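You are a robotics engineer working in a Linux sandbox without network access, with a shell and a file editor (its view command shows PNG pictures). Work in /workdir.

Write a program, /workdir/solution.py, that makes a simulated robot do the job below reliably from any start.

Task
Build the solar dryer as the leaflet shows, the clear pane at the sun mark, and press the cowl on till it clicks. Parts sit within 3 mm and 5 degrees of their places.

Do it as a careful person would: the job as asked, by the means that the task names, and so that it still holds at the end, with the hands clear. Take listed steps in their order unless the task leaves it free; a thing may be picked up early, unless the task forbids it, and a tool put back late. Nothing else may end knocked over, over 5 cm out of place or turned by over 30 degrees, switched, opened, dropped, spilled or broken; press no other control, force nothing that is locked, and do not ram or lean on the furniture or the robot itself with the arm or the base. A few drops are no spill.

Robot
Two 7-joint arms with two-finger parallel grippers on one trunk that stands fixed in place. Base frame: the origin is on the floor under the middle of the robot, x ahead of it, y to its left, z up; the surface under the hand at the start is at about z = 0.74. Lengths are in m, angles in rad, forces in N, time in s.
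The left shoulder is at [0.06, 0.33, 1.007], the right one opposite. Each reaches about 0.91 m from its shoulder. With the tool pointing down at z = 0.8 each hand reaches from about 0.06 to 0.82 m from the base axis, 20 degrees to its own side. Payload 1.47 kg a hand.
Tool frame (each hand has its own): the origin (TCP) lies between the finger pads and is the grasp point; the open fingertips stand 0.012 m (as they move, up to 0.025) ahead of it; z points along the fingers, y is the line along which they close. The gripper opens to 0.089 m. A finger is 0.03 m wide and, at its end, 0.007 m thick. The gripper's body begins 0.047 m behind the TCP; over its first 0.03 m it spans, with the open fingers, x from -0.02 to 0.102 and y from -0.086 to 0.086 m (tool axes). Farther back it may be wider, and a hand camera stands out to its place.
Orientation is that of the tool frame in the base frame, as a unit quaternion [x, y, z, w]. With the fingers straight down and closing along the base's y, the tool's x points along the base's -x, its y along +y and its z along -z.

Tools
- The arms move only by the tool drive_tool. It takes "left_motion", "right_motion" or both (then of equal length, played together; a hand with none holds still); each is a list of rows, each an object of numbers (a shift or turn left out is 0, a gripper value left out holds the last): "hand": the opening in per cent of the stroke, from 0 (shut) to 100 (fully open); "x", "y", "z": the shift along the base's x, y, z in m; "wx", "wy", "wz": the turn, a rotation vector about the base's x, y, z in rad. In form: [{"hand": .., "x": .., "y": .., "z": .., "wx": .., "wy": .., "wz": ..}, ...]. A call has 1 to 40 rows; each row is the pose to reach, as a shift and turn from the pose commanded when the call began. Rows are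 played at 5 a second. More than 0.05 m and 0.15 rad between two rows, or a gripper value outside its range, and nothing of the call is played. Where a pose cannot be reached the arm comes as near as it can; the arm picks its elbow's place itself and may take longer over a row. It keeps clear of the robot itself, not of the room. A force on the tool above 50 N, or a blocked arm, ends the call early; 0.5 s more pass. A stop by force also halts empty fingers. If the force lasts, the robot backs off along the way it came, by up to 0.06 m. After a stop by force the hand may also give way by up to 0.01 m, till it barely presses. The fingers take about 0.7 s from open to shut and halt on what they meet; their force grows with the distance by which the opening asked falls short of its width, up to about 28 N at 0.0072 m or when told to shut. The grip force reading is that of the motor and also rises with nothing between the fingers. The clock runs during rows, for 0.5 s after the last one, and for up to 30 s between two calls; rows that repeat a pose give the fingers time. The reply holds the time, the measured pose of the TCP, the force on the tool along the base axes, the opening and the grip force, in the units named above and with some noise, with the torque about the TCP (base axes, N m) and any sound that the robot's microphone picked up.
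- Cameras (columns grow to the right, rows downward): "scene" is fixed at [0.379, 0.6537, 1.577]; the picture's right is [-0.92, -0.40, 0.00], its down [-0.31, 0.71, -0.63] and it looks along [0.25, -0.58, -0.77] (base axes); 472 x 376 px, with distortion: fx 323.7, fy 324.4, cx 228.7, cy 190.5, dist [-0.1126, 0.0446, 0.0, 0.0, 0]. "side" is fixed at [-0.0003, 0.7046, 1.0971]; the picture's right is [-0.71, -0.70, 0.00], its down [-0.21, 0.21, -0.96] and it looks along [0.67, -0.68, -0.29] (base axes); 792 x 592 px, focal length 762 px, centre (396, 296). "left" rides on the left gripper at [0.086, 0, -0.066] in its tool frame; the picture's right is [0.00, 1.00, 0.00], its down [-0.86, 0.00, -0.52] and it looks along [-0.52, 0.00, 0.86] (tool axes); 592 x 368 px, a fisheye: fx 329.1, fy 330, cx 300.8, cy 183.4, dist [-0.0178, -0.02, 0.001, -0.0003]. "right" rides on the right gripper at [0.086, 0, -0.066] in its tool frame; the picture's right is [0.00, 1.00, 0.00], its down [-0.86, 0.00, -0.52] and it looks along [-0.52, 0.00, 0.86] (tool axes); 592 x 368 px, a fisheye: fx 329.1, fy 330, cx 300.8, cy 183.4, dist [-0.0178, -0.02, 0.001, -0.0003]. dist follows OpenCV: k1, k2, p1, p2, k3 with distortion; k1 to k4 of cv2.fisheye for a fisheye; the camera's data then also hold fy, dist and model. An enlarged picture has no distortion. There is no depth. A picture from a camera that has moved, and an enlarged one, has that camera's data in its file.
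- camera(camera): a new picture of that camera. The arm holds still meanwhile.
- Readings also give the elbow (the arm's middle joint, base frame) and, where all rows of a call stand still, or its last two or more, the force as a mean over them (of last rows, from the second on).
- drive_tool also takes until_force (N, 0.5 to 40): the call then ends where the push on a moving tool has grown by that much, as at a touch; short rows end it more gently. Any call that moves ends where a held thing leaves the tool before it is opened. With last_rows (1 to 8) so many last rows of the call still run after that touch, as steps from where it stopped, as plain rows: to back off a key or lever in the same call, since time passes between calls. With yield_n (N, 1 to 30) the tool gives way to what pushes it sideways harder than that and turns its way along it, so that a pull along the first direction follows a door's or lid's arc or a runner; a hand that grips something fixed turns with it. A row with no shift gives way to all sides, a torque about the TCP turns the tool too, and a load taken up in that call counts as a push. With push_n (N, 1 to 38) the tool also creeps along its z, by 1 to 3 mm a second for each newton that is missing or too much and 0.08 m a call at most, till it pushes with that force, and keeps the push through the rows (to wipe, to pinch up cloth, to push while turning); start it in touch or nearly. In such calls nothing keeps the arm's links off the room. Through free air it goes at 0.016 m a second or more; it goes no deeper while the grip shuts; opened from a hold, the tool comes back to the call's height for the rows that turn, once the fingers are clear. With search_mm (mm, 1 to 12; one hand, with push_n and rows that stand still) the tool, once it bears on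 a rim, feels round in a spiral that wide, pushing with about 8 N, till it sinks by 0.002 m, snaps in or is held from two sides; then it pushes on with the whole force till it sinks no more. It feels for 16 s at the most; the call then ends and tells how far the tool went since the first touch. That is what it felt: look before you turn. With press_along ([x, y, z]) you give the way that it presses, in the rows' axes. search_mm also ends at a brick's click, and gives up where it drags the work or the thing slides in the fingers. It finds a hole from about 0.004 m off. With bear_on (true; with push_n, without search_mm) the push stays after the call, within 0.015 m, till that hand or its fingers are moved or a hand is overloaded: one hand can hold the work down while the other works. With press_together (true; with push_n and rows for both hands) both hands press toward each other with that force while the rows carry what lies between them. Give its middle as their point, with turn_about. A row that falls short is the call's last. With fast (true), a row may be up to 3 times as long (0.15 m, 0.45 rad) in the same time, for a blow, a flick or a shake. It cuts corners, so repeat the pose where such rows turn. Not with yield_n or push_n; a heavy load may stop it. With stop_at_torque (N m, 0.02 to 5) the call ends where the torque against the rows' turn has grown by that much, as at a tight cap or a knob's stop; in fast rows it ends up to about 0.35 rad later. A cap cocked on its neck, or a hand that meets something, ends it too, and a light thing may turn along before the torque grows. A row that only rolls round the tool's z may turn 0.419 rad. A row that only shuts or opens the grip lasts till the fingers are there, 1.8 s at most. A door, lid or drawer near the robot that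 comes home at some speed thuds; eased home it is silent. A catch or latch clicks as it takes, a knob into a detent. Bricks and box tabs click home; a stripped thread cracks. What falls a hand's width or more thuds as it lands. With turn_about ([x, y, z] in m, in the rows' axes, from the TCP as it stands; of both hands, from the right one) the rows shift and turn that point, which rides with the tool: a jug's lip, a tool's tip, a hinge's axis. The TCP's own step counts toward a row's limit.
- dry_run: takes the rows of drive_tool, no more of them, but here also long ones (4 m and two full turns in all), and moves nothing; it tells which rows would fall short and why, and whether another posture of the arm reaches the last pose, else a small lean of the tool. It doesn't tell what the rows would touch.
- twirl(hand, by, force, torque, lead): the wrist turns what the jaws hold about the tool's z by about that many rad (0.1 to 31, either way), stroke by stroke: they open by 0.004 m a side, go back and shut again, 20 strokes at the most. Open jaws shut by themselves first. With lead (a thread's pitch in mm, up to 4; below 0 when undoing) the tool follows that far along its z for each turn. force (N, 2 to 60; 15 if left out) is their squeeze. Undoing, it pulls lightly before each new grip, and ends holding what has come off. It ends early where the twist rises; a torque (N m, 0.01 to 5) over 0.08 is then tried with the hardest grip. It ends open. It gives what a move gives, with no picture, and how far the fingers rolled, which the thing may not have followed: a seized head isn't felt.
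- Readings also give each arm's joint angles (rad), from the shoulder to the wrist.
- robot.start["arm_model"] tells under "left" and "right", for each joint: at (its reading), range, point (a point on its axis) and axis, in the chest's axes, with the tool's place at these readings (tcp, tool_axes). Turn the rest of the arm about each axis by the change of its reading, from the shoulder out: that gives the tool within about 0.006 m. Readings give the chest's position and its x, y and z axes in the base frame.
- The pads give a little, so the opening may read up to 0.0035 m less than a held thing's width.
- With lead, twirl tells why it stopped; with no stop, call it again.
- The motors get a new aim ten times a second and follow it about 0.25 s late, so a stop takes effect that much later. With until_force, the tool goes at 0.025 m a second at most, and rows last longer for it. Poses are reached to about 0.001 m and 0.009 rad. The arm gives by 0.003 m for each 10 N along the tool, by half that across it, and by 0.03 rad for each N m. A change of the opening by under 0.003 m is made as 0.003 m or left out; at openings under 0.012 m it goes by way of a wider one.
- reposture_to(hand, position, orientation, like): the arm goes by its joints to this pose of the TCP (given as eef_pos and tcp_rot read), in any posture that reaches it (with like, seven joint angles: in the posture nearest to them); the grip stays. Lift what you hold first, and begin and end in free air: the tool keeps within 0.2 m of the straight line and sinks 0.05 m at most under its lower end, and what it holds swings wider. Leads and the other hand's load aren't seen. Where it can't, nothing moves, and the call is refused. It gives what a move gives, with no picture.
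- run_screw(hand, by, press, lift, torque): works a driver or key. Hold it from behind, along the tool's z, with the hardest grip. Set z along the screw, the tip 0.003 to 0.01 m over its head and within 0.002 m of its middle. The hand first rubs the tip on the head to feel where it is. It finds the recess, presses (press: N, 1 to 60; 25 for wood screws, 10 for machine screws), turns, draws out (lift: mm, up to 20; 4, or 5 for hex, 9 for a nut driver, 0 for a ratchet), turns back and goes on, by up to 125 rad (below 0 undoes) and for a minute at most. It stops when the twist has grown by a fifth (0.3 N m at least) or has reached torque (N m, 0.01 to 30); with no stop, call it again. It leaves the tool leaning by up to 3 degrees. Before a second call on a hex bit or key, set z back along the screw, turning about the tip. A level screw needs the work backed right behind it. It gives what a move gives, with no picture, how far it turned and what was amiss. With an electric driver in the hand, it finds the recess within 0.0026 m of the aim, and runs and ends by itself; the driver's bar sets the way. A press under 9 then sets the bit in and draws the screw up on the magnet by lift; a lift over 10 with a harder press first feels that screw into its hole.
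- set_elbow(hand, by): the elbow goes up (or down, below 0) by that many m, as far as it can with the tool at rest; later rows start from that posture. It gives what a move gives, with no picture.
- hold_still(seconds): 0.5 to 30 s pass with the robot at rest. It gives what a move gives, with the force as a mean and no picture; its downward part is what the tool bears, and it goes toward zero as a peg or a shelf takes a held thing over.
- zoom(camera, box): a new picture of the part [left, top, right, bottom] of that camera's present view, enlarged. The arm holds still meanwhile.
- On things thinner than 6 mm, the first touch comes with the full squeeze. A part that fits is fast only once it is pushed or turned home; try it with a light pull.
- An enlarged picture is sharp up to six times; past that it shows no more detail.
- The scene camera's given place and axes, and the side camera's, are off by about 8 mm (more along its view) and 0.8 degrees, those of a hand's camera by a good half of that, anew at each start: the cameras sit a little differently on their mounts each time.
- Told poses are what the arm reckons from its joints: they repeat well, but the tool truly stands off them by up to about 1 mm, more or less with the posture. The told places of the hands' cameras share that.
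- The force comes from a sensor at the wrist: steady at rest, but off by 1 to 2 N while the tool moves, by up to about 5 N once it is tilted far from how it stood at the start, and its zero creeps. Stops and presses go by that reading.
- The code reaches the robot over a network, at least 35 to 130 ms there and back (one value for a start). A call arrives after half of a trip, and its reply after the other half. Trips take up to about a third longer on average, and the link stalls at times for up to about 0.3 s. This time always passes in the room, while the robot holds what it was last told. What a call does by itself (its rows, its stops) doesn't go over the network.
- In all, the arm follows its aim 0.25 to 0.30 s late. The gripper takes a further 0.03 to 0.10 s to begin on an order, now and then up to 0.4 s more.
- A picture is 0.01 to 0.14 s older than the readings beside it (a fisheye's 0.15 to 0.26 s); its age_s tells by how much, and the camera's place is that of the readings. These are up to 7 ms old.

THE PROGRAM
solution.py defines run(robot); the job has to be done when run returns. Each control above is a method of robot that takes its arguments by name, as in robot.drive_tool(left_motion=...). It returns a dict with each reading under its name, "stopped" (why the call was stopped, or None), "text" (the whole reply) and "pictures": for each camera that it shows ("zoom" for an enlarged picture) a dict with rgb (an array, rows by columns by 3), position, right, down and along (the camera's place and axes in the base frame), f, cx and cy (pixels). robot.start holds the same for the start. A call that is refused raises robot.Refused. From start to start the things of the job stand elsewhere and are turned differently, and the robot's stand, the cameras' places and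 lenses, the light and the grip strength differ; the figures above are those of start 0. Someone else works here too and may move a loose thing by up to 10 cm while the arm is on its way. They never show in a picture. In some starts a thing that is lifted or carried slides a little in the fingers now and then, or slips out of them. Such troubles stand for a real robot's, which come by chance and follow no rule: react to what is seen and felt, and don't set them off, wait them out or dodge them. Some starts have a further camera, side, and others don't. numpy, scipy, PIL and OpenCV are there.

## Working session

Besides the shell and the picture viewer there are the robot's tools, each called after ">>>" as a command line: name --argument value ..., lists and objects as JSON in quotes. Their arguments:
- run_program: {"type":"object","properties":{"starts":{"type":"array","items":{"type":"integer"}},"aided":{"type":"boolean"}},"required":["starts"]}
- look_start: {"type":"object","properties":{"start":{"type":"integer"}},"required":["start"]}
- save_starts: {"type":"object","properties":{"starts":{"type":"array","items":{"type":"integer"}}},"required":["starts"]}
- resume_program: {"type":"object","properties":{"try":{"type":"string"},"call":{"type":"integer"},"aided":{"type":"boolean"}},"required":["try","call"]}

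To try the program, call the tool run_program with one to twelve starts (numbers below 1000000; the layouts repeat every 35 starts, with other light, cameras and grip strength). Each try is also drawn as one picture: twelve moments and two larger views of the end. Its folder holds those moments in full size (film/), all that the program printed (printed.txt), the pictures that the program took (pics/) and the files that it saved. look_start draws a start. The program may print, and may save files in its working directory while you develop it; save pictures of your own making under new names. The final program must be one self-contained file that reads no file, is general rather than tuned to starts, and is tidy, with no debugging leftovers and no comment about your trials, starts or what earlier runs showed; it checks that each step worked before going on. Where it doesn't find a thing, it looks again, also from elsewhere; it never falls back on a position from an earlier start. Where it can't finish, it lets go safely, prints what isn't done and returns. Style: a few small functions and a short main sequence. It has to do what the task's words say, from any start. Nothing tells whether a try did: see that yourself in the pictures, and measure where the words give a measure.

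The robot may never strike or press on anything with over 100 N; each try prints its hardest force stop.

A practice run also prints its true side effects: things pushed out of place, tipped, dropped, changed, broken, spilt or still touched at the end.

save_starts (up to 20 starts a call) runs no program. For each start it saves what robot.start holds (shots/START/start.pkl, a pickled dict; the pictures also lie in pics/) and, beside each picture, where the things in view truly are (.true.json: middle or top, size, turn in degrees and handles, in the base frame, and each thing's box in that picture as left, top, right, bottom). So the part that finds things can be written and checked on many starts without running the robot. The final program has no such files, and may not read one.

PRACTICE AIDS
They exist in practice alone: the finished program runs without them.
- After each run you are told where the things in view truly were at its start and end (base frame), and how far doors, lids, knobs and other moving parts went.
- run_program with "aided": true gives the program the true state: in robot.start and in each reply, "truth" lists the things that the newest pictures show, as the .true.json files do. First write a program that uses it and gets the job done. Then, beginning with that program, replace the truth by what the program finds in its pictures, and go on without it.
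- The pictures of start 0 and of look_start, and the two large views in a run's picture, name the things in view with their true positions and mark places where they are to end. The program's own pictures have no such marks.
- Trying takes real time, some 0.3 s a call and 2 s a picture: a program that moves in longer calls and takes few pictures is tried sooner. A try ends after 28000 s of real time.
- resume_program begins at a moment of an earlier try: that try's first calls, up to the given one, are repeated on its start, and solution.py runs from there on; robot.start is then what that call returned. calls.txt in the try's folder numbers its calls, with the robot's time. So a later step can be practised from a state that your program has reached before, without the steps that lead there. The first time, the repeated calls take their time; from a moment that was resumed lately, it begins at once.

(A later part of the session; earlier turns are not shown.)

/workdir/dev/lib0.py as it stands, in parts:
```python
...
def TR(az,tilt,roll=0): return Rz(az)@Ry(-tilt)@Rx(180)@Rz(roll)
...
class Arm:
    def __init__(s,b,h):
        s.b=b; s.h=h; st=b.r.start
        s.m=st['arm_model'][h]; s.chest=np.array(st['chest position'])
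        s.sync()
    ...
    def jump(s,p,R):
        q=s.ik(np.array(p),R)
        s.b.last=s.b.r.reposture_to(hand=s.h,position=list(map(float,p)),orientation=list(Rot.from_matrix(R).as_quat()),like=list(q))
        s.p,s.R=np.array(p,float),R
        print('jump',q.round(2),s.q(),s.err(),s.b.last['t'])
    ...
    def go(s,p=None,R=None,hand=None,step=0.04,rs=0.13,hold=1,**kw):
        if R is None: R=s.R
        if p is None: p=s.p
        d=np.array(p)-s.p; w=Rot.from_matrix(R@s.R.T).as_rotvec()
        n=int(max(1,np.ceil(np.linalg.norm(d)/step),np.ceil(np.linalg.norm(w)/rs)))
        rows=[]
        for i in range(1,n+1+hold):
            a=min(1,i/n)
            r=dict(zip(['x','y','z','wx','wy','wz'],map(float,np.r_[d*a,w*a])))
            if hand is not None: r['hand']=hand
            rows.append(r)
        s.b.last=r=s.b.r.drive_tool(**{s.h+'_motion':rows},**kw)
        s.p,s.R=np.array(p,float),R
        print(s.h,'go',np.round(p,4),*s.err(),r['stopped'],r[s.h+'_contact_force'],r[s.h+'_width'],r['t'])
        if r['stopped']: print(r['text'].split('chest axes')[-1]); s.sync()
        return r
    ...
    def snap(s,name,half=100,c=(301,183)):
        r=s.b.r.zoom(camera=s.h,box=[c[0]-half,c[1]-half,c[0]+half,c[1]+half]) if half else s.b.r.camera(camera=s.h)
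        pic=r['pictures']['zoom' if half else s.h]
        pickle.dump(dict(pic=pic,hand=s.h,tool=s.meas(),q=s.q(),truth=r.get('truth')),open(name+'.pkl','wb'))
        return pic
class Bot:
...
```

```bash
cd /workdir; head -52 runs/005_start4/printed.txt | cut -c1-220
```

```text
jump [-0.39 -0.6  -0.    2.31  0.15  1.11 -0.44] [-0.387 -0.599 -0.005  2.309  0.145  1.108 -0.436] (array([ 0.5,  0. , -0.2]), array([ 0., -1.,  0.])) 3.1
jump [ 0.25 -0.54  0.    2.27 -0.09  1.07  0.28] [ 0.232 -0.541  0.009  2.272 -0.087  1.073  0.265] (array([0.3, 0.2, 0.1]), array([ 3., -1., -4.])) 7.2
left go [ 5.1810e-01 -1.0000e-03  1.0391e+00] [-0.4 -0.3 -0.1] [-4.  3. -1.] None [0.5, 0.4, -0.6] 0.0887 9.6
left go [0.557  0.0379 1.0391] [-0.3  0.2 -0.1] [ 1. -2. -1.] None [0.0, -0.1, -0.3] 0.0887 13.0
left go [ 0.4201 -0.001   0.9718] [-0.4  0.3  0.2] [-1.  6.  2.] None [0.7, 0.6, -0.3] 0.0887 16.5
left go [ 0.5963 -0.0691  1.01  ] [-0.3 -0.3 -0.2] [-4.  2.  2.] None [-0.1, -0.3, -0.2] 0.0887 19.7
left go [0.5642 0.0076 1.0218] [ 0.1 -0.1  0.1] [ 2. -0. -2.] None [0.0, 0.1, -0.7] 0.0887 23.6
left go [0.616  0.1011 0.9829] [ 0.4  0.1 -0.7] [ 4.  1. -3.] None [0.2, 0.2, 0.2] 0.0887 29.1
left go [0.481  0.364  0.9591] [-0.2 -0.2  0.1] [5. 1. 5.] None [0.8, 0.5, -0.1] 0.0887 33.3
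left go [0.422  0.213  0.9571] [-0.2 -0.  -0.3] [5. 1. 4.] None [0.4, 0.4, -0.4] 0.0887 35.2
left go [0.3173 0.213  0.9013] [38.2 -0.5 19.9] [  2. 219.  -3.] None [0.6, 0.6, -0.4] 0.0887 36.7
left go [0.5849 0.4254 0.9962] [38.5 -0.3 20. ] [-45. 214.  -5.] None [0.3, 0.2, -0.7] 0.0887 39.5
left go [0.572  0.2877 0.9312] [38.5 -0.4 19.6] [-188.  105.   -1.] None [0.0, 0.3, -0.4] 0.0887 42.2
left go [0.6346 0.2605 1.0038] [38.7 -0.6 20. ] [ 26. 217.   3.] None [0.7, 0.3, -0.3] 0.0887 45.3
left go [0.4881 0.2785 0.915 ] [38.3 -0.5 20.2] [ 26. 216.   1.] None [1.1, 1.1, -0.2] 0.0887 47.7
left go [0.57   0.0467 0.9055] [38.2 -0.5 20.3] [-140.  165.    3.] None [0.4, 0.5, -0.6] 0.0887 50.4
left go [0.45 0.3  1.1 ] [ 47.6 -24.1   2.7] [ 46. 110.  61.] None [0.1, -0.1, -0.5] 0.0887 53.3
right go [ 5.1810e-01 -1.0000e-03  1.0391e+00] [ 0.2 -0.  -0.2] [-2.  3. -1.] None [0.1, -0.3, -0.1] 0.0887 56.6
right go [ 0.557  -0.0399  1.0391] [ 0.  -0.3 -0.4] [ 0.  0. -1.] None [-0.2, -0.1, -0.2] 0.0887 60.1
right go [ 0.4201 -0.001   0.9718] [0.1 0.4 0.1] [-2. -2. -1.] None [0.2, 0.0, 0.3] 0.0887 64.2
right go [0.5963 0.0671 1.01  ] [-0.3 -0.3  0.1] [ 1. -0. -2.] None [-0.4, -0.3, -0.1] 0.0887 67.4
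right go [ 0.5642 -0.0096  1.0218] [ 0.1 -0.2 -0.6] [-1.  1. -2.] None [0.3, -0.3, -0.2] 0.0887 71.3
right go [ 0.616  -0.1031  0.9829] [-0.1  0.1 -0.6] [-1.  3.  2.] None [-0.3, 0.1, -0.4] 0.0887 76.8
right go [0.623  0.0127 0.9212] [-0.4 -0.1 -0.7] [-3.  4. -1.] None [-0.4, -0.4, -0.2] 0.0887 79.4
right go [ 0.45 -0.2   1.1 ] [-0.4 -0.2 -0.3] [ 0. -3.  0.] None [0.2, -0.1, -0.2] 0.0887 83.1
right go [ 0.5976 -0.247   0.99  ] [-0.6 -0.1 -0.1] [-1.  2.  2.] None [-0.2, -0.2, 0.3] 0.0887 84.9
right go [ 0.5368 -0.247   0.8183] [-0.7 -0.2 -0.1] [5. 4. 4.] None [0.1, 0.1, 0.0] 0.0887 88.0
right go [ 0.506  -0.416   0.8083] [ 20.2 112.4   7.2] [  1. 116.  -1.] None [0.1, 0.4, 0.1] 0.0887 89.1
right go [ 0.593  -0.506   0.8083] [-59.4 196.9   6.9] [ -7. 116. -13.] None [0.0, 0.2, 0.3] 0.0887 90.0
right go [ 0.6958 -0.426   0.8433] [-59.8 197.7   6.8] [ -4. 115. -14.] None [-0.2, 0.2, 0.1] 0.0887 91.8
right go [ 0.45 -0.35  1.1 ] [-60.3 197.    7.3] [-16. 113.   1.] None [0.2, -0.1, 0.1] 0.0887 95.0
right go [ 0.4503 -0.3497  1.1003] [-59.7 197.    7.1] [-18. 114.  -1.] None [0.3, 0.0, -0.2] 0.0887 96.0
right go [ 0.4506 -0.3494  1.1006] [-60.1 196.7   6.8] [-18. 114.  -1.] None [0.2, 0.2, 0.1] 0.0887 97.0
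right go [ 0.4509 -0.3491  1.1009] [-59.3 196.9   6.3] [-18. 114.  -1.] None [0.0, -0.1, -0.4] 0.0887 98.0
right go [ 0.4519 -0.3481  1.1019] [-59.8 197.    6.5] [-18. 114.  -1.] None [0.0, -0.2, 0.0] 0.0887 99.0
right go [ 0.4514 -0.3486  1.1014] [-60.2 197.    7. ] [-18. 114.  -1.] None [0.2, -0.1, -0.2] 0.0887 100.0
right go [ 0.4509 -0.3491  1.1009] [-59.2 196.7   6.5] [-18. 114.  -1.] None [0.2, -0.1, -0.1] 0.0887 101.0
right go [ 0.4499 -0.3501  1.0999] [-59.3 197.2   6.6] [-18. 114.  -1.] None [0.1, 0.2, 0.2] 0.0887 102.0
right go [ 0.4499 -0.3501  1.0999] [-59.3 197.2   6.6] [-18. 114.  -1.] None [0.2, 0.0, 0.1] 0.0527 103.5
right go [ 0.4499 -0.3501  1.0999] [-59.3 197.2   6.6] [-18. 114.  -1.] None [0.3, 0.0, 0.1] 0.0269 104.7
right go [ 0.4499 -0.3501  1.0999] [-59.3 197.2   6.6] [-18. 114.  -1.] None [0.2, 0.0, 0.1] 0.0 106.2
left go [0.4 0.  0.9] [57.8 33.1 40.9] [ 43. 110.  65.] None [0.2, 0.3, -0.5] 0.0 108.7
left go [0.44  0.    0.772] [57.1 33.7 40.3] [ 43. 112.  65.] None [-0.4, 0.0, -0.3] 0.0 110.3
left go [0.47  0.    0.772] [57.5 33.8 40. ] [ 43. 112.  65.] None [0.1, 0.3, -0.4] 0.0 112.3
t: 112.3
left_eef_pos: [0.5275, 0.0338, 0.812]
left_tcp_rot: [0.992, 0.028, 0.118, -0.027]
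left_contact_force: [0.1, 0.3, -0.4]
left_torque: [-0.06, -0.01, 0.0]
left_width: 0.0
left_gripper_force: 22.1
left_joint angles: [-2.374, -0.85, 2.951, 1.243, 3.081, -0.909, -2.398]
```

```bash
cd /workdir; cat > dev/mont.py <<'EOF'
import sys,pickle,cv2,numpy as np
def mont(files,out,cols=3,size=500):
    ims=[]
    for f in files:
        im=pickle.load(open(f,'rb'))['pic']['rgb'][...,::-1] if f.endswith('pkl') else cv2.imread(f)
        s=size/im.shape[1]; im=cv2.resize(im,None,fx=s,fy=s,interpolation=cv2.INTER_AREA if s<1 else cv2.INTER_CUBIC)
        cv2.putText(im,f.split('/')[-1][:-4],(4,14),0,0.5,(0,255,255),1)
        ims.append(im)
    H=max(i.shape[0] for i in ims)
    ims=[np.pad(i,((0,H-i.shape[0]),(0,size-i.shape[1]),(0,0))) for i in ims]
    while len(ims)%cols: ims.append(ims[0]*0)
    cv2.imwrite(out,np.vstack([np.hstack(ims[i:i+cols]) for i in range(0,len(ims),cols)]))
if __name__=='__main__':
    mont(sys.argv[3:],'/workdir/dev/m.png',int(sys.argv[1]),int(sys.argv[2]))
EOF
cd runs/005_start4; python3 ../../dev/mont.py 4 440 base0.pkl base2.pkl stone.pkl post0.pkl post1.pkl rack0.pkl rack1.pkl rack3.pkl roof0.pkl roof1.pkl f100.pkl f0.pkl
```

```text
(no output)
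```

View /workdir/dev/m.png

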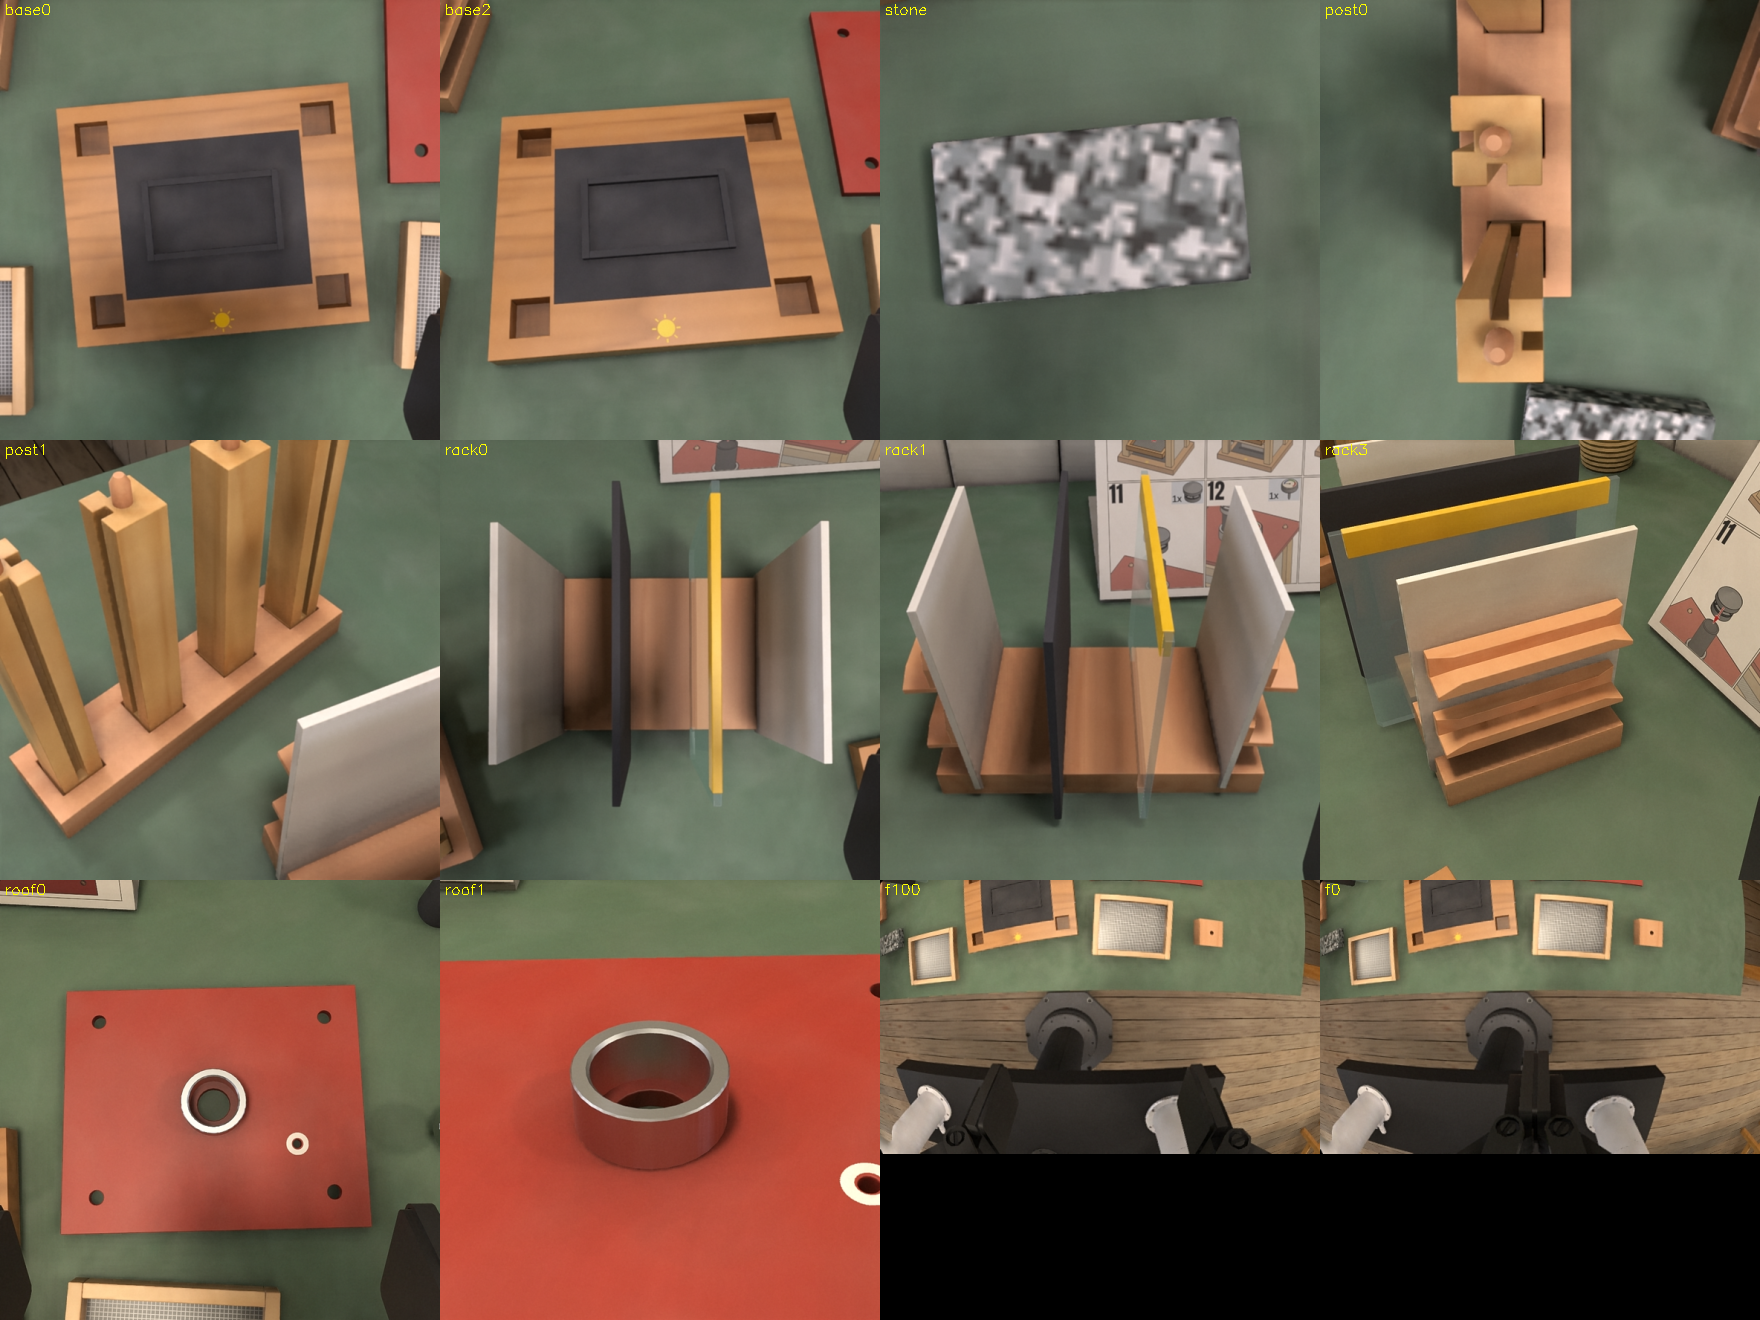

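```bash
cd /workdir; cat > dev/vis0.py <<'EOF'
import numpy as np, cv2, pickle
from scipy.spatial.transform import Rotation as Rot
from scipy.optimize import least_squares
def rotv(w): return cv2.Rodrigues(np.asarray(w,float))[0]
def Rz(d): return rotv([0,0,np.radians(d)])
class View:
    def __init__(s,pic,fix=np.zeros(6)):
        s.pic=pic; s.rgb=pic['rgb']; s.img=pic['rgb'].astype(np.float32)
        s.p0=np.array(pic['position']); R=np.array([pic['right'],pic['down'],pic['along']]).T
        u,_,vt=np.linalg.svd(R); s.R0=u@vt
        s.set(fix)
    def set(s,fix): s.p=s.p0+s.R0@fix[:3]; s.R=s.R0@rotv(fix[3:6])
    def project(s,P):
        c=(P-s.p)@s.R; pic=s.pic
        return np.stack([c[...,0]/c[...,2]*pic['f']+pic['cx']-.5,c[...,1]/c[...,2]*pic.get('fy',pic['f'])+pic['cy']-.5],-1)
    def sample(s,uv):
        uv=uv.astype(np.float32)
        return cv2.remap(s.img,uv[...,0],uv[...,1],cv2.INTER_LINEAR,borderMode=cv2.BORDER_REPLICATE)
def seg(a,b,n=12):
    a,b=np.array(a,float),np.array(b,float); t=np.linspace(.1,.9,n)[:,None]
    return np.hstack([a+(b-a)*t,np.tile((b-a)/np.linalg.norm(b-a),(n,1))])
def rect(cx,cy,z,w,h,n=12):
    c=[(cx+sx*w/2,cy+sy*h/2,z) for sx,sy in((-1,-1),(1,-1),(1,1),(-1,1))]
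    return np.vstack([seg(c[i],c[(i+1)%4],n) for i in range(4)])
def circ(cx,cy,z,r,n=24):
    a=np.arange(n)*2*np.pi/n
    return np.c_[cx+r*np.cos(a),cy+r*np.sin(a),np.full(n,z),-np.sin(a),np.cos(a),0*a]
def place(E,R,t): return np.hstack([E[:,:3]@R.T+t,E[:,3:6]@R.T])
def search(v,E,rng):
    uv=v.project(E[:,:3]); t=v.project(E[:,:3]+E[:,3:6]*1e-4)-uv; t/=np.linalg.norm(t,axis=1)[:,None]+1e-12
    n=np.c_[-t[:,1],t[:,0]]; k=np.arange(-rng-2,rng+2.01,.5)
    prof=sum(v.sample(uv[:,None]+n[:,None]*k[None,:,None]+t[:,None]*a) for a in(-2,-1,0,1,2))/5
    g=np.linalg.norm(prof[:,4:]-prof[:,:-4],axis=2); k=k[2:-2]
    i=np.argmax(g[:,1:-1]*np.exp(-.5*(k[1:-1]/rng)**2),1)+1; r=np.arange(len(i))
    for _ in range(3): i=np.clip(i+(g[r,i+1]>g[r,i])*1-(g[r,i-1]>g[r,i])*1,1,len(k)-2)
    a,b,c=g[r,i-1],g[r,i],g[r,i+1]
    d=k[i]+.5*np.clip(.5*(a-c)/(a-2*b+c-1e-9),-1,1)
    H,W=v.img.shape[:2]
    ok=(b>8)&(uv.min(1)>4)&(uv[:,0]<W-5)&(uv[:,1]<H-5)
    return uv+n*d[:,None],n,ok
def fit(views,model,x,rngs=(12,6,3,2),calib=None):
    for rng in rngs:
        if calib: calib(x)
        M=[search(v,model(x),rng) for v in views]
        def f(x):
            if calib: calib(x)
            E=model(x)
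            return np.concatenate([((v.project(E[:,:3])-q)*n).sum(1)[ok] for v,(q,n,ok) in zip(views,M)])
        r=least_squares(f,x,loss='cauchy',f_scale=max(.4,rng/4),x_scale='jac'); x=r.x
    print('med',np.median(abs(r.fun)).round(3),'inl',(abs(r.fun)<.7).mean().round(2),len(r.fun))
    return x
def ortho(v,o,ex,ey,w,h,res):
    a=np.arange(-w/2,w/2,res)+res/2; b=-(np.arange(-h/2,h/2,res)+res/2)
    P=np.array(o)+a[None,:,None]*np.array(ex)+b[:,None,None]*np.array(ey)
    return v.sample(v.project(P)).clip(0,255).astype(np.uint8)
def grid(im,w,h,res,step=0.01):
    im=im[...,::-1].copy(); o=im.copy()
    for a in np.arange(-20,21)*step:
        u=int(round((a+w/2)/res)); vv=int(round((h/2-a)/res))
        cv2.line(o,(u,0),(u,im.shape[0]),(255,255,0),1); cv2.line(o,(0,vv),(im.shape[1],vv),(255,255,0),1)
    im=cv2.addWeighted(im,.65,o,.35,0)
    for a in np.arange(-20,21)*step:
        u=int(round((a+w/2)/res)); vv=int(round((h/2-a)/res))
        cv2.putText(im,f'{a*1000:.0f}',(u+1,10),0,.35,(255,255,255),1);cv2.putText(im,f'{a*1000:.0f}',(0,vv-1),0,.35,(255,255,255),1)
    return im
def load(f,fix=np.zeros(6)): return View(pickle.load(open(f,'rb'))['pic'],fix)
def draw(v,E):
    im=v.rgb[...,::-1].copy()
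    for u in v.project(E[:,:3]): cv2.circle(im,tuple(int(x) for x in np.round(u*16)),16,(255,255,0),-1,cv2.LINE_AA,4)
    return im
EOF
cat > dev/cal0.py <<'EOF'
from vis0 import *
np.set_printoptions(precision=2,suppress=True)
D='/workdir/runs/005_start4/'
for pre in ['base','rbase']:
    V=[load(D+f'{pre}{i}.pkl') for i in range(6)]
    def model(x):
        E=np.vstack([rect(0,0,0,x[10],x[11],20),rect(0,0,x[17],x[12],x[13],16)]+[rect(sx*x[14],sy*x[15],0,x[16],x[16],5) for sx in(-1,1) for sy in(-1,1)])
        return place(E,Rz(np.degrees(x[9])),x[6:9])
    x0=np.r_[np.zeros(6),0.557,-0.001,0.76,np.radians(-85),.22,.18,.14,.11,.085,.065,.025,0.0005]
    def calib(x):
        for v in V: v.set(x[:6])
    x=fit(V,lambda y:model(np.r_[y,x0[10:]]),x0[:10],(25,20,12,8),calib)
    x=fit(V,model,np.r_[x,x0[10:]],(8,5,3,2,2),calib)
    print(x*1000,np.degrees(x[9])); np.save(f'/workdir/dev/fix_{pre}.npy',x)
    for v in V:
        y=fit([v],lambda y:model(np.r_[x[:6],y,x[10:]]),x[6:10],(2,2)); print((y-x[6:10])*1000)
    if pre=='base':
        R=Rz(np.degrees(x[9]))
        cv2.imwrite('/workdir/dev/m.png',np.hstack([grid(ortho(V[0],x[6:9],R[:,0],R[:,1],.24,.2,.0003),.24,.2,.0003),cv2.resize(draw(V[5],model(x)),(667,667))]))
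EOF
cd dev; time python3 cal0.py
```

```text
med 0.632 inl 0.55 1344
med 0.397 inl 0.69 1344
[    1.95     6.21    17.73     8.84     3.88    13.69   556.59    -0.79
   761.4  -1496.94   213.65   174.9    135.84   112.58    82.62    63.22
    24.3      0.5 ] -85.76843988911166
med 0.101 inl 1.0 224
[ 0.31  0.54  0.64 -0.15]
med 0.145 inl 1.0 224
[-0.    0.42  0.66  1.13]
med 0.117 inl 1.0 224
[-0.73 -0.5   0.27 -5.13]
med 0.257 inl 0.83 224
[ 0.41 -0.19  0.79  2.73]
med 0.166 inl 1.0 224
[-0.01 -0.06 -0.35 -1.32]
med 0.102 inl 0.99 224
[-0.1  -0.14 -0.12 -1.27]
med 0.409 inl 0.71 1344
med 0.275 inl 0.86 1344
[    3.56    -1.04    -5.39     5.93     1.86     1.9    556.62    -0.76
   760.4  -1479.37   217.88   178.11   138.85   115.05    84.27    64.45
    24.89     0.39] -84.76179953770155
med 0.048 inl 1.0 224
[ 0.47 -0.36  0.57 -1.15]
med 0.056 inl 1.0 224
[-0.02  0.01 -0.06 -1.28]
med 0.055 inl 1.0 224
[ 0.07  0.01 -0.01  0.42]
med 0.126 inl 0.91 224
[0.18 0.45 0.62 0.02]
med 0.074 inl 1.0 224
[-0.37  0.27 -0.12 -0.34]
med 0.046 inl 1.0 224
[-0.09 -0.1  -0.25  0.87]
real	0m2.641s
user	0m4.160s
sys	0m0.181s
```

View /workdir/dev/m.png

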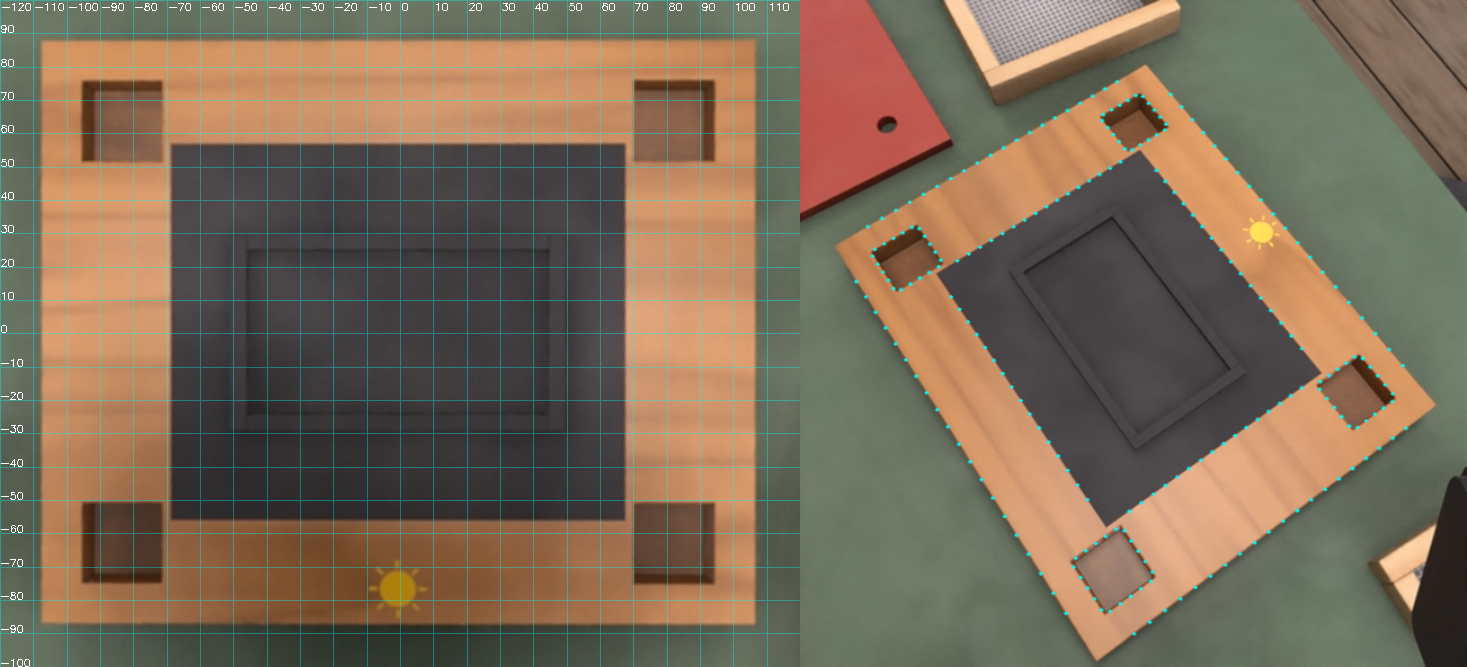

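```bash
cd /workdir/dev; cat > cal1.py <<'EOF'
from vis0 import *
np.set_printoptions(precision=2,suppress=True,linewidth=200)
D='/workdir/runs/005_start4/'
for pre in ['base','rbase']:
    V=[load(D+f'{pre}{i}.pkl') for i in range(6)]
    def model(x):
        E=np.vstack([rect(0,0,0,.22,.18,20),rect(0,0,x[15],x[10],x[11],16)]+[rect(sx*x[12],sy*x[13],0,x[14],x[14],5) for sx in(-1,1) for sy in(-1,1)])
        return place(E,Rz(np.degrees(x[9])),x[6:9])
    x0=np.r_[np.zeros(6),0.557,-0.001,0.76,np.radians(-85),.14,.116,.085,.065,.025,0.0005]
    def calib(x):
        for v in V: v.set(x[:6])
    x=fit(V,lambda y:model(np.r_[y,x0[10:]]),x0[:10],(25,20,12,8),calib)
    x=fit(V,model,np.r_[x,x0[10:]],(8,5,3,2,2),calib)
    print(x*1000,np.degrees(x[9])); np.save(f'/workdir/dev/fix_{pre}.npy',x)
    for i,v in enumerate(V):
        y=fit([v],lambda y:model(np.r_[x[:6],y,x[10:]]),x[6:10],(4,2)); print((y-x[6:10])*1000,pickle.load(open(D+f'{pre}{i}.pkl','rb'))['q'])
EOF
python3 cal1.py | grep -v ^med
```

```text
[    2.22     6.48     7.43     9.08     3.26    12.61   556.61    -0.77   761.62 -1496.04   139.92   115.89    85.11    65.06    25.01     0.49] -85.71684478740207
[ 0.31  0.61  0.05 -0.  ] [ 0.26  0.01  0.48  1.98 -0.5   0.8   1.02]
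[-0.02  0.4   0.1   1.31] [ 0.14  0.17  0.23  1.75  0.53  1.08 -1.42]
[-0.94 -0.54  0.52 -4.84] [-0.5  -1.    1.46  2.53  0.58  0.26  0.64]
[ 0.47 -0.21  0.78  2.66] [-2.13 -0.8   2.36  0.95  0.58  1.5  -0.65]
[-0.05 -0.08 -0.38 -1.21] [-1.61 -0.85  1.77  1.36  0.51  1.42  1.15]
[-0.05 -0.07  0.2  -0.94] [-2.68 -0.83  2.44  1.1   1.19  1.93 -2.19]
[    3.8     -1.08    -9.02     5.86     1.34     1.98   556.63    -0.77   760.38 -1479.36   140.23   116.21    85.12    65.1     25.15     0.4 ] -84.76105535867913
[ 0.46 -0.34  0.35 -1.24] [-0.89 -0.2   1.54  2.   -0.2   0.73  0.81]
[-0.03  0.01 -0.28 -1.39] [-0.39  0.23  0.83  1.76  0.38  1.03 -1.33]
[0.05 0.01 0.04 0.42] [-0.51 -1.05  1.48  2.53  0.7   0.28  0.56]
[ 0.18  0.44  0.6  -0.22] [-2.11 -0.8   2.32  0.96  0.6   1.5  -0.66]
[-0.4   0.29 -0.14 -0.47] [-1.6  -0.86  1.75  1.36  0.53  1.42  1.14]
[-0.08 -0.11 -0.18  0.88] [-2.67 -0.83  2.42  1.1   1.2   1.94 -2.2 ]
```

```bash
cd /workdir/dev; cat > meas1.py <<'EOF'
from vis0 import *
np.set_printoptions(precision=2,suppress=True,linewidth=200)
D='/workdir/runs/005_start4/'
FL=np.load('fix_base.npy')[:6];FR=np.load('fix_rbase.npy')[:6]
def G(v,o,ex,ey,w,h,step=.01): 
    res=w/580; im=grid(ortho(v,o,ex,ey,w,h,res),w,h,res,step); return cv2.resize(im,(580,580))
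out=[]
R=Rz(-78.7); v=load(D+'post0.pkl',FL)
x=fit([v],lambda x:place(rect(0,0,0,.024,.024,8),Rz(np.degrees(x[3])),x[:3]),np.r_[.66,.441,.9,np.radians(-78)],(25,12,6,3)); print(x*1000,np.degrees(x[3]))
R=Rz(np.degrees(x[3])); out.append(G(v,x[:3],R[:,0],R[:,1],.03,.03,.002))
v=load(D+'post1.pkl',FL); out.append(G(v,np.r_[x[:2],.9]+R[:,0]*0.0,Rz(-30)[:,0],[0,0,1],.05,.05,.005))
v=load(D+'sieve0.pkl',FL)
x=fit([v],lambda x:place(np.vstack([rect(0,0,0,.143,.112),rect(0,0,0,x[4],x[5])]),Rz(np.degrees(x[3])),x[:3]),np.r_[.461,.213,.758,np.radians(90),.123,.092],(20,12,6,3)); print(x*1000,np.degrees(x[3]))
R=Rz(np.degrees(x[3])); out.append(G(v,x[:3],R[:,0],R[:,1],.16,.16))
v=load(D+'roof0.pkl',FR)
def roof(x): return place(np.vstack([rect(0,0,0,.22,.18),circ(x[7],x[8],0,x[9])]+[circ(a*x[4],b*x[5],0,x[6],12) for a in(-1,1) for b in(-1,1)]),Rz(np.degrees(x[3])),x[:3])
x=fit([v],roof,np.r_[.675,-.247,.746,np.radians(-89),.085,.065,.0055,.06,-.03,.008],(12,12,6,3)); print(x*1000,np.degrees(x[3]))
R=Rz(np.degrees(x[3])); out.append(G(v,x[:3],R[:,0],R[:,1],.24,.24))
out.append(G(v,np.r_[x[:2],x[2]+.02],R[:,0],R[:,1],.06,.06,.005))
v=load(D+'rack3.pkl',FR); R=Rz(-7)@rotv([np.radians(4),0,0])
out.append(G(v,np.r_[.711,.165,.813]+R[:,1]*0.010,R[:,0],R[:,2],.16,.16))
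cv2.imwrite('m.png',np.vstack([np.hstack(out[:3]),np.hstack(out[3:])]))
EOF
python3 meas1.py
```

```text
med 0.232 inl 0.86 29
[  660.52   441.13   899.65 -1368.23] -78.3937284213146
med 0.153 inl 1.0 96
[ 460.18  213.55  757.31 1558.8   123.5    92.54] 89.31250258619413
med 0.074 inl 1.0 120
[  674.93  -246.35   745.7  -1547.5     85.18    65.14     5.29    60.33   -30.12     8.11] -88.66530116956052
```

View /workdir/dev/m.png

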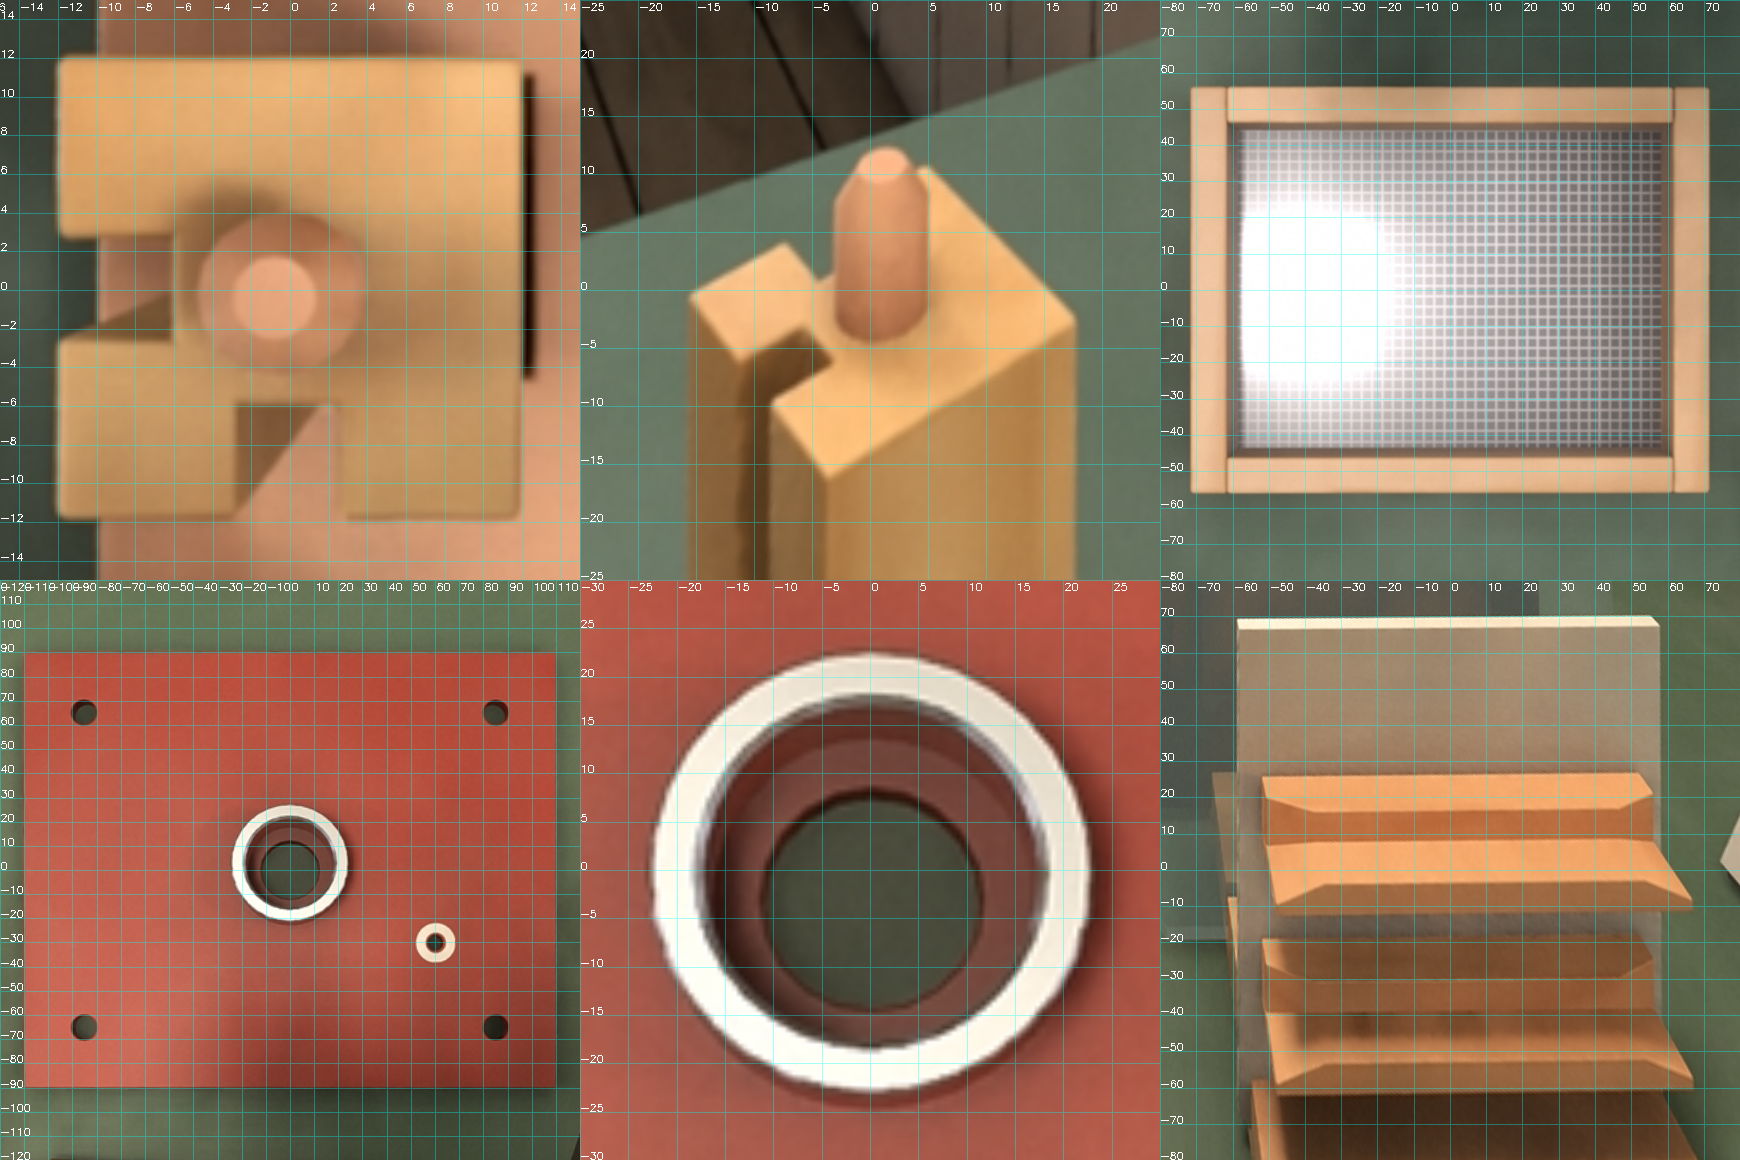

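```bash
cd /workdir
sed -i "s/if r\['stopped'\]: print(r\['text'\].split('chest axes')\[-1\]); s.sync()/if r['stopped'] or np.linalg.norm(s.err()[0])>6 or np.linalg.norm(s.err()[1])>40: print('RESYNC',r['text'].split('1.0]]')[-1]); s.sync()/" dev/lib0.py
cat dev/lib0.py > solution.py; cat >> solution.py <<'EOF'
def run(robot):
    b=Bot(robot); L,R=b.L,b.R
    T={t['name']:t for t in robot.start['truth']}
    B=np.array(T['dryer base']['centre']); yaw=T['dryer base']['yaw']
    L.jump([0.42,0.45,1.1],TR(0,20))
    R.jump([0.45,-0.25,1.1],TR(0,20))
    # finger length: touch the plate, shut and at 65 mm
    R.go([B[0],B[1],0.82],TR(yaw+180,20),hand=0,hold=3)
    R.go([B[0],B[1],0.80])
    R.go([B[0],B[1],0.775],until_force=3,step=.005); print(b.last['text'])
    R.go([B[0],B[1],0.82],hand=80,hold=3)
    R.go([B[0],B[1],0.79])
    R.go([B[0],B[1],0.770],until_force=3,step=.005)
    R.go(R.p+[0,0,0.004])
    R.snap('a',0)
    R.go(hand=0,hold=4); print(b.last['text'])
    R.go(R.p+[0,0,0.03],step=.01,hold=3)
    r=robot.zoom(camera='side',box=[200,150,600,450]); print([t for t in r['truth'] if 'base' in t['name']])
    R.go([0.55,0.02,R.p[2]],step=.02)
    R.go(R=TR(yaw+180-60,20),rs=.08)
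    r=robot.zoom(camera='side',box=[200,150,600,450]); print([t for t in r['truth'] if 'base' in t['name']])
    R.go(R.p-[0,0,0.035],until_force=5,step=.005)
    R.go(hand=90,hold=3)
    R.go(R.p+[0,0,0.2])
EOF
```

```text
(no output)
```

>>> run_program --starts '[17]' --aided true

```text
start 17: the program ran to its end; ended at 35 s after 19 calls; force stops 0; side effects: none; picture: runs/006_start17/film.png
truly, at the start (base frame, m): dryer base middle [0.705, -0.007, 0.753], turned -92.0 degrees; heat stone middle [0.475, 0.389, 0.751], turned -157.0 degrees; grooved post middle [0.59, 0.45, 0.829], turned -94.0 degrees; grooved post middle [0.645, 0.446, 0.829], turned 86.0 degrees; grooved post middle [0.7, 0.443, 0.829], turned -4.0 degrees; grooved post middle [0.754, 0.439, 0.829], turned -94.0 degrees; runner wall middle [0.766, 0.326, 0.813], turned 167.0 degrees; runner wall middle [0.728, 0.159, 0.813], turned -13.0 degrees; black panel middle [0.752, 0.264, 0.814], turned -13.0 degrees; clear pane middle [0.741, 0.217, 0.814], turned -13.0 degrees; drying sieve middle [0.547, 0.244, 0.749], turned -151.0 degrees; drying sieve middle [0.503, -0.203, 0.749], turned -98.0 degrees; dryer roof middle [0.706, -0.263, 0.753], turned -86.0 degrees; chimney pipe middle [0.611, -0.504, 0.775], turned -68.0 degrees; stem thermometer middle [0.88, -0.381, 0.761], turned 33.0 degrees; chimney cowl middle [0.714, -0.483, 0.76], turned -112.0 degrees
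truly, at the end (base frame, m): dryer base middle [0.549, 0.02, 0.753], turned -152.0 degrees; heat stone middle [0.475, 0.389, 0.751], turned -157.0 degrees; grooved post middle [0.59, 0.45, 0.829], turned -94.0 degrees; grooved post middle [0.645, 0.446, 0.829], turned 86.0 degrees; grooved post middle [0.7, 0.443, 0.829], turned -4.0 degrees; grooved post middle [0.754, 0.439, 0.829], turned -94.0 degrees; runner wall middle [0.766, 0.326, 0.813], turned 167.0 degrees; runner wall middle [0.728, 0.159, 0.813], turned -13.0 degrees; black panel middle [0.752, 0.264, 0.814], turned -13.0 degrees; clear pane middle [0.741, 0.217, 0.814], turned -13.0 degrees; drying sieve middle [0.547, 0.244, 0.749], turned -151.0 degrees; drying sieve middle [0.503, -0.203, 0.749], turned -98.0 degrees; dryer roof middle [0.706, -0.263, 0.753], turned -86.0 degrees; chimney pipe middle [0.611, -0.504, 0.775], turned -68.0 degrees; stem thermometer middle [0.88, -0.381, 0.761], turned 33.0 degrees; chimney cowl middle [0.714, -0.483, 0.76], turned -112.0 degrees
 commanded pose now lies on the row's line, as far along as the tool got [-0.2, 0.0, 0.9] 0.0712 17.6
RESYNC 
stopped in row 4 (right hand): the force on the tool changed by as much as was asked; the commanded pose now lies on the row's line, as far along as the tool got
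right go [ 0.7056 -0.0065  0.788 ] [-0.3 -0.1 -0.2] [0. 0. 0.] None [0.2, 0.2, 0.0] 0.0712 18.6
right go [ 0.7056 -0.0065  0.788 ] [-0.7 -0.2 -0.4] [1. 1. 2.] None [-0.4, -0.9, 1.7] 0.06 20.6
t: 20.6
left_eef_pos: [0.4198, 0.45, 1.0997]
left_tcp_rot: [0.985, -0.002, 0.172, 0.0]
left_contact_force: [-0.1, 0.2, 0.2]
left_mean force: [0.08, 0.08, 0.04]
left_torque: [-0.02, 0.0, 0.0]
left_width: 0.0887
left_gripper_force: 0.1
left_joint angles: [-0.372, -0.597, -0.016, 2.306, 0.133, 1.114, -0.429]
left_elbow: [-0.0529, 0.2871, 1.279]
right_eef_pos: [0.7049, -0.0067, 0.7876]
right_tcp_rot: [0.708, 0.685, 0.124, -0.121]
right_contact_force: [-0.4, -0.9, 1.7]
right_mean force: [-0.69, -0.19, 0.64]
right_torque: [-0.11, 0.34, 0.19]
right_width: 0.06
right_gripper_force: 27.4
right_joint angles: [0.319, 1.012, 0.108, 1.087, 0.284, 0.927, -1.325]
right_elbow: [0.32, -0.238, 1.1179]
right joints allow a turn about the tool's z of: [4.538, -1.92]
chest position: [0.0003, 0.0, 1.0069]
chest axes: [[1.0, 0.0, 0.0], [0.0, 1.0, 0.0], [0.0, 0.0, 1.0]]
right go [ 0.7056 -0.0065  0.818 ] [-0.8  0.5 -0.3] [1. 1. 0.] None [0.0, -0.1, -4.9] 0.06 22.7
[{'name': 'dryer base', 'centre': [0.705, -0.007, 0.783], 'size': [0.22, 0.18, 0.026], 'yaw': -92.0, 'tilt': 0, 'foot_top_z': [0.77, 0.796]}]
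right go [0.55  0.02  0.818] [-0.5  0.  -0.3] [1. 1. 0.] None [0.1, 0.0, -4.8] 0.06 25.3
right go [0.55  0.02  0.818] [-1.  -0.3  0.2] [ 0. -5.  5.] None [-0.1, -0.3, -4.9] 0.06 29.0
[{'name': 'dryer base', 'centre': [0.549, 0.02, 0.783], 'size': [0.22, 0.18, 0.026], 'yaw': -152.0, 'tilt': 0, 'foot_top_z': [0.769, 0.797]}]
right go [0.55  0.02  0.783] [-0.4  0.   4.7] [ 1. -3. -3.] stopped in row 9 (right hand): the force on the tool changed by as much as was asked; the commanded pose now lies on the row's line, as far along as the tool got [-1.8, -0.9, -1.2] 0.06 31.6
RESYNC 
stopped in row 9 (right hand): the force on the tool changed by as much as was asked; the commanded pose now lies on the row's line, as far along as the tool got
right go [0.5496 0.02   0.7877] [ 0.  -0.1  0. ] [0. 0. 0.] None [-0.2, 0.0, -0.1] 0.0796 33.2
right go [0.5496 0.02   0.9877] [ 0.5 -0.1  0.8] [ 0.  0. -2.] None [-0.1, 0.0, -0.1] 0.0796 35.3
```

```bash
cd /workdir; grep -E "^right go|right_eef_pos" runs/006_start17/printed.txt | cut -c1-100 | head -9; grep -E "^right go" runs/006_start17/printed.txt | head -6 | awk '{print $(NF-4),$(NF-3),$(NF-2),$(NF-1)}'; cd runs/006_start17; ls pics; python3 ../../dev/mont.py 3 592 a.pkl pics/0*zoom.png
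```

```text
right go [ 0.705 -0.007  0.82 ] [ 0.3 -0.2 -0.2] [-4.  4.  3.] None [0.1, -0.2, 0.0] 0.0 10.9
right go [ 0.705 -0.007  0.8  ] [-0.5 -0.5 -0.4] [-4.  4.  3.] None [0.1, 0.2, -0.1] 0.0 12.0
right go [ 0.705 -0.007  0.775] [-0.1 -0.6 14.6] [-4.  4.  3.] stopped in row 5 (right hand): the fo
right_eef_pos: [0.7049, -0.0076, 0.7896]
right go [ 0.705 -0.007  0.82 ] [0.1 0.6 0.3] [  4. -10.  -3.] None [0.2, 0.0, -0.1] 0.0712 15.0
right go [ 0.705 -0.007  0.79 ] [-0.6  0.7 -1.1] [ 2. -4. -2.] None [0.5, 0.4, 0.0] 0.0712 16.2
right go [ 0.705 -0.007  0.77 ] [ 0.6  0.5 14. ] [ 2. -4. -2.] stopped in row 4 (right hand): the fo
right go [ 0.7056 -0.0065  0.788 ] [-0.3 -0.1 -0.2] [0. 0. 0.] None [0.2, 0.2, 0.0] 0.0712 18.6
right go [ 0.7056 -0.0065  0.788 ] [-0.7 -0.2 -0.4] [1. 1. 2.] None [-0.4, -0.9, 1.7] 0.06 20.6
[0.1, -0.2, 0.0] 0.0
[0.1, 0.2, -0.1] 0.0
[-0.1, 0.1, 0.8] 0.0
[0.2, 0.0, -0.1] 0.0712
[0.5, 0.4, 0.0] 0.0712
[-0.2, 0.0, 0.9] 0.0712
000_left.json
000_left.png
000_right.json
000_right.png
000_scene.json
000_scene.png
000_side.json
000_side.png
013_right.json
013_right.png
016_zoom.json
016_zoom.png
020_zoom.json
020_zoom.png
```

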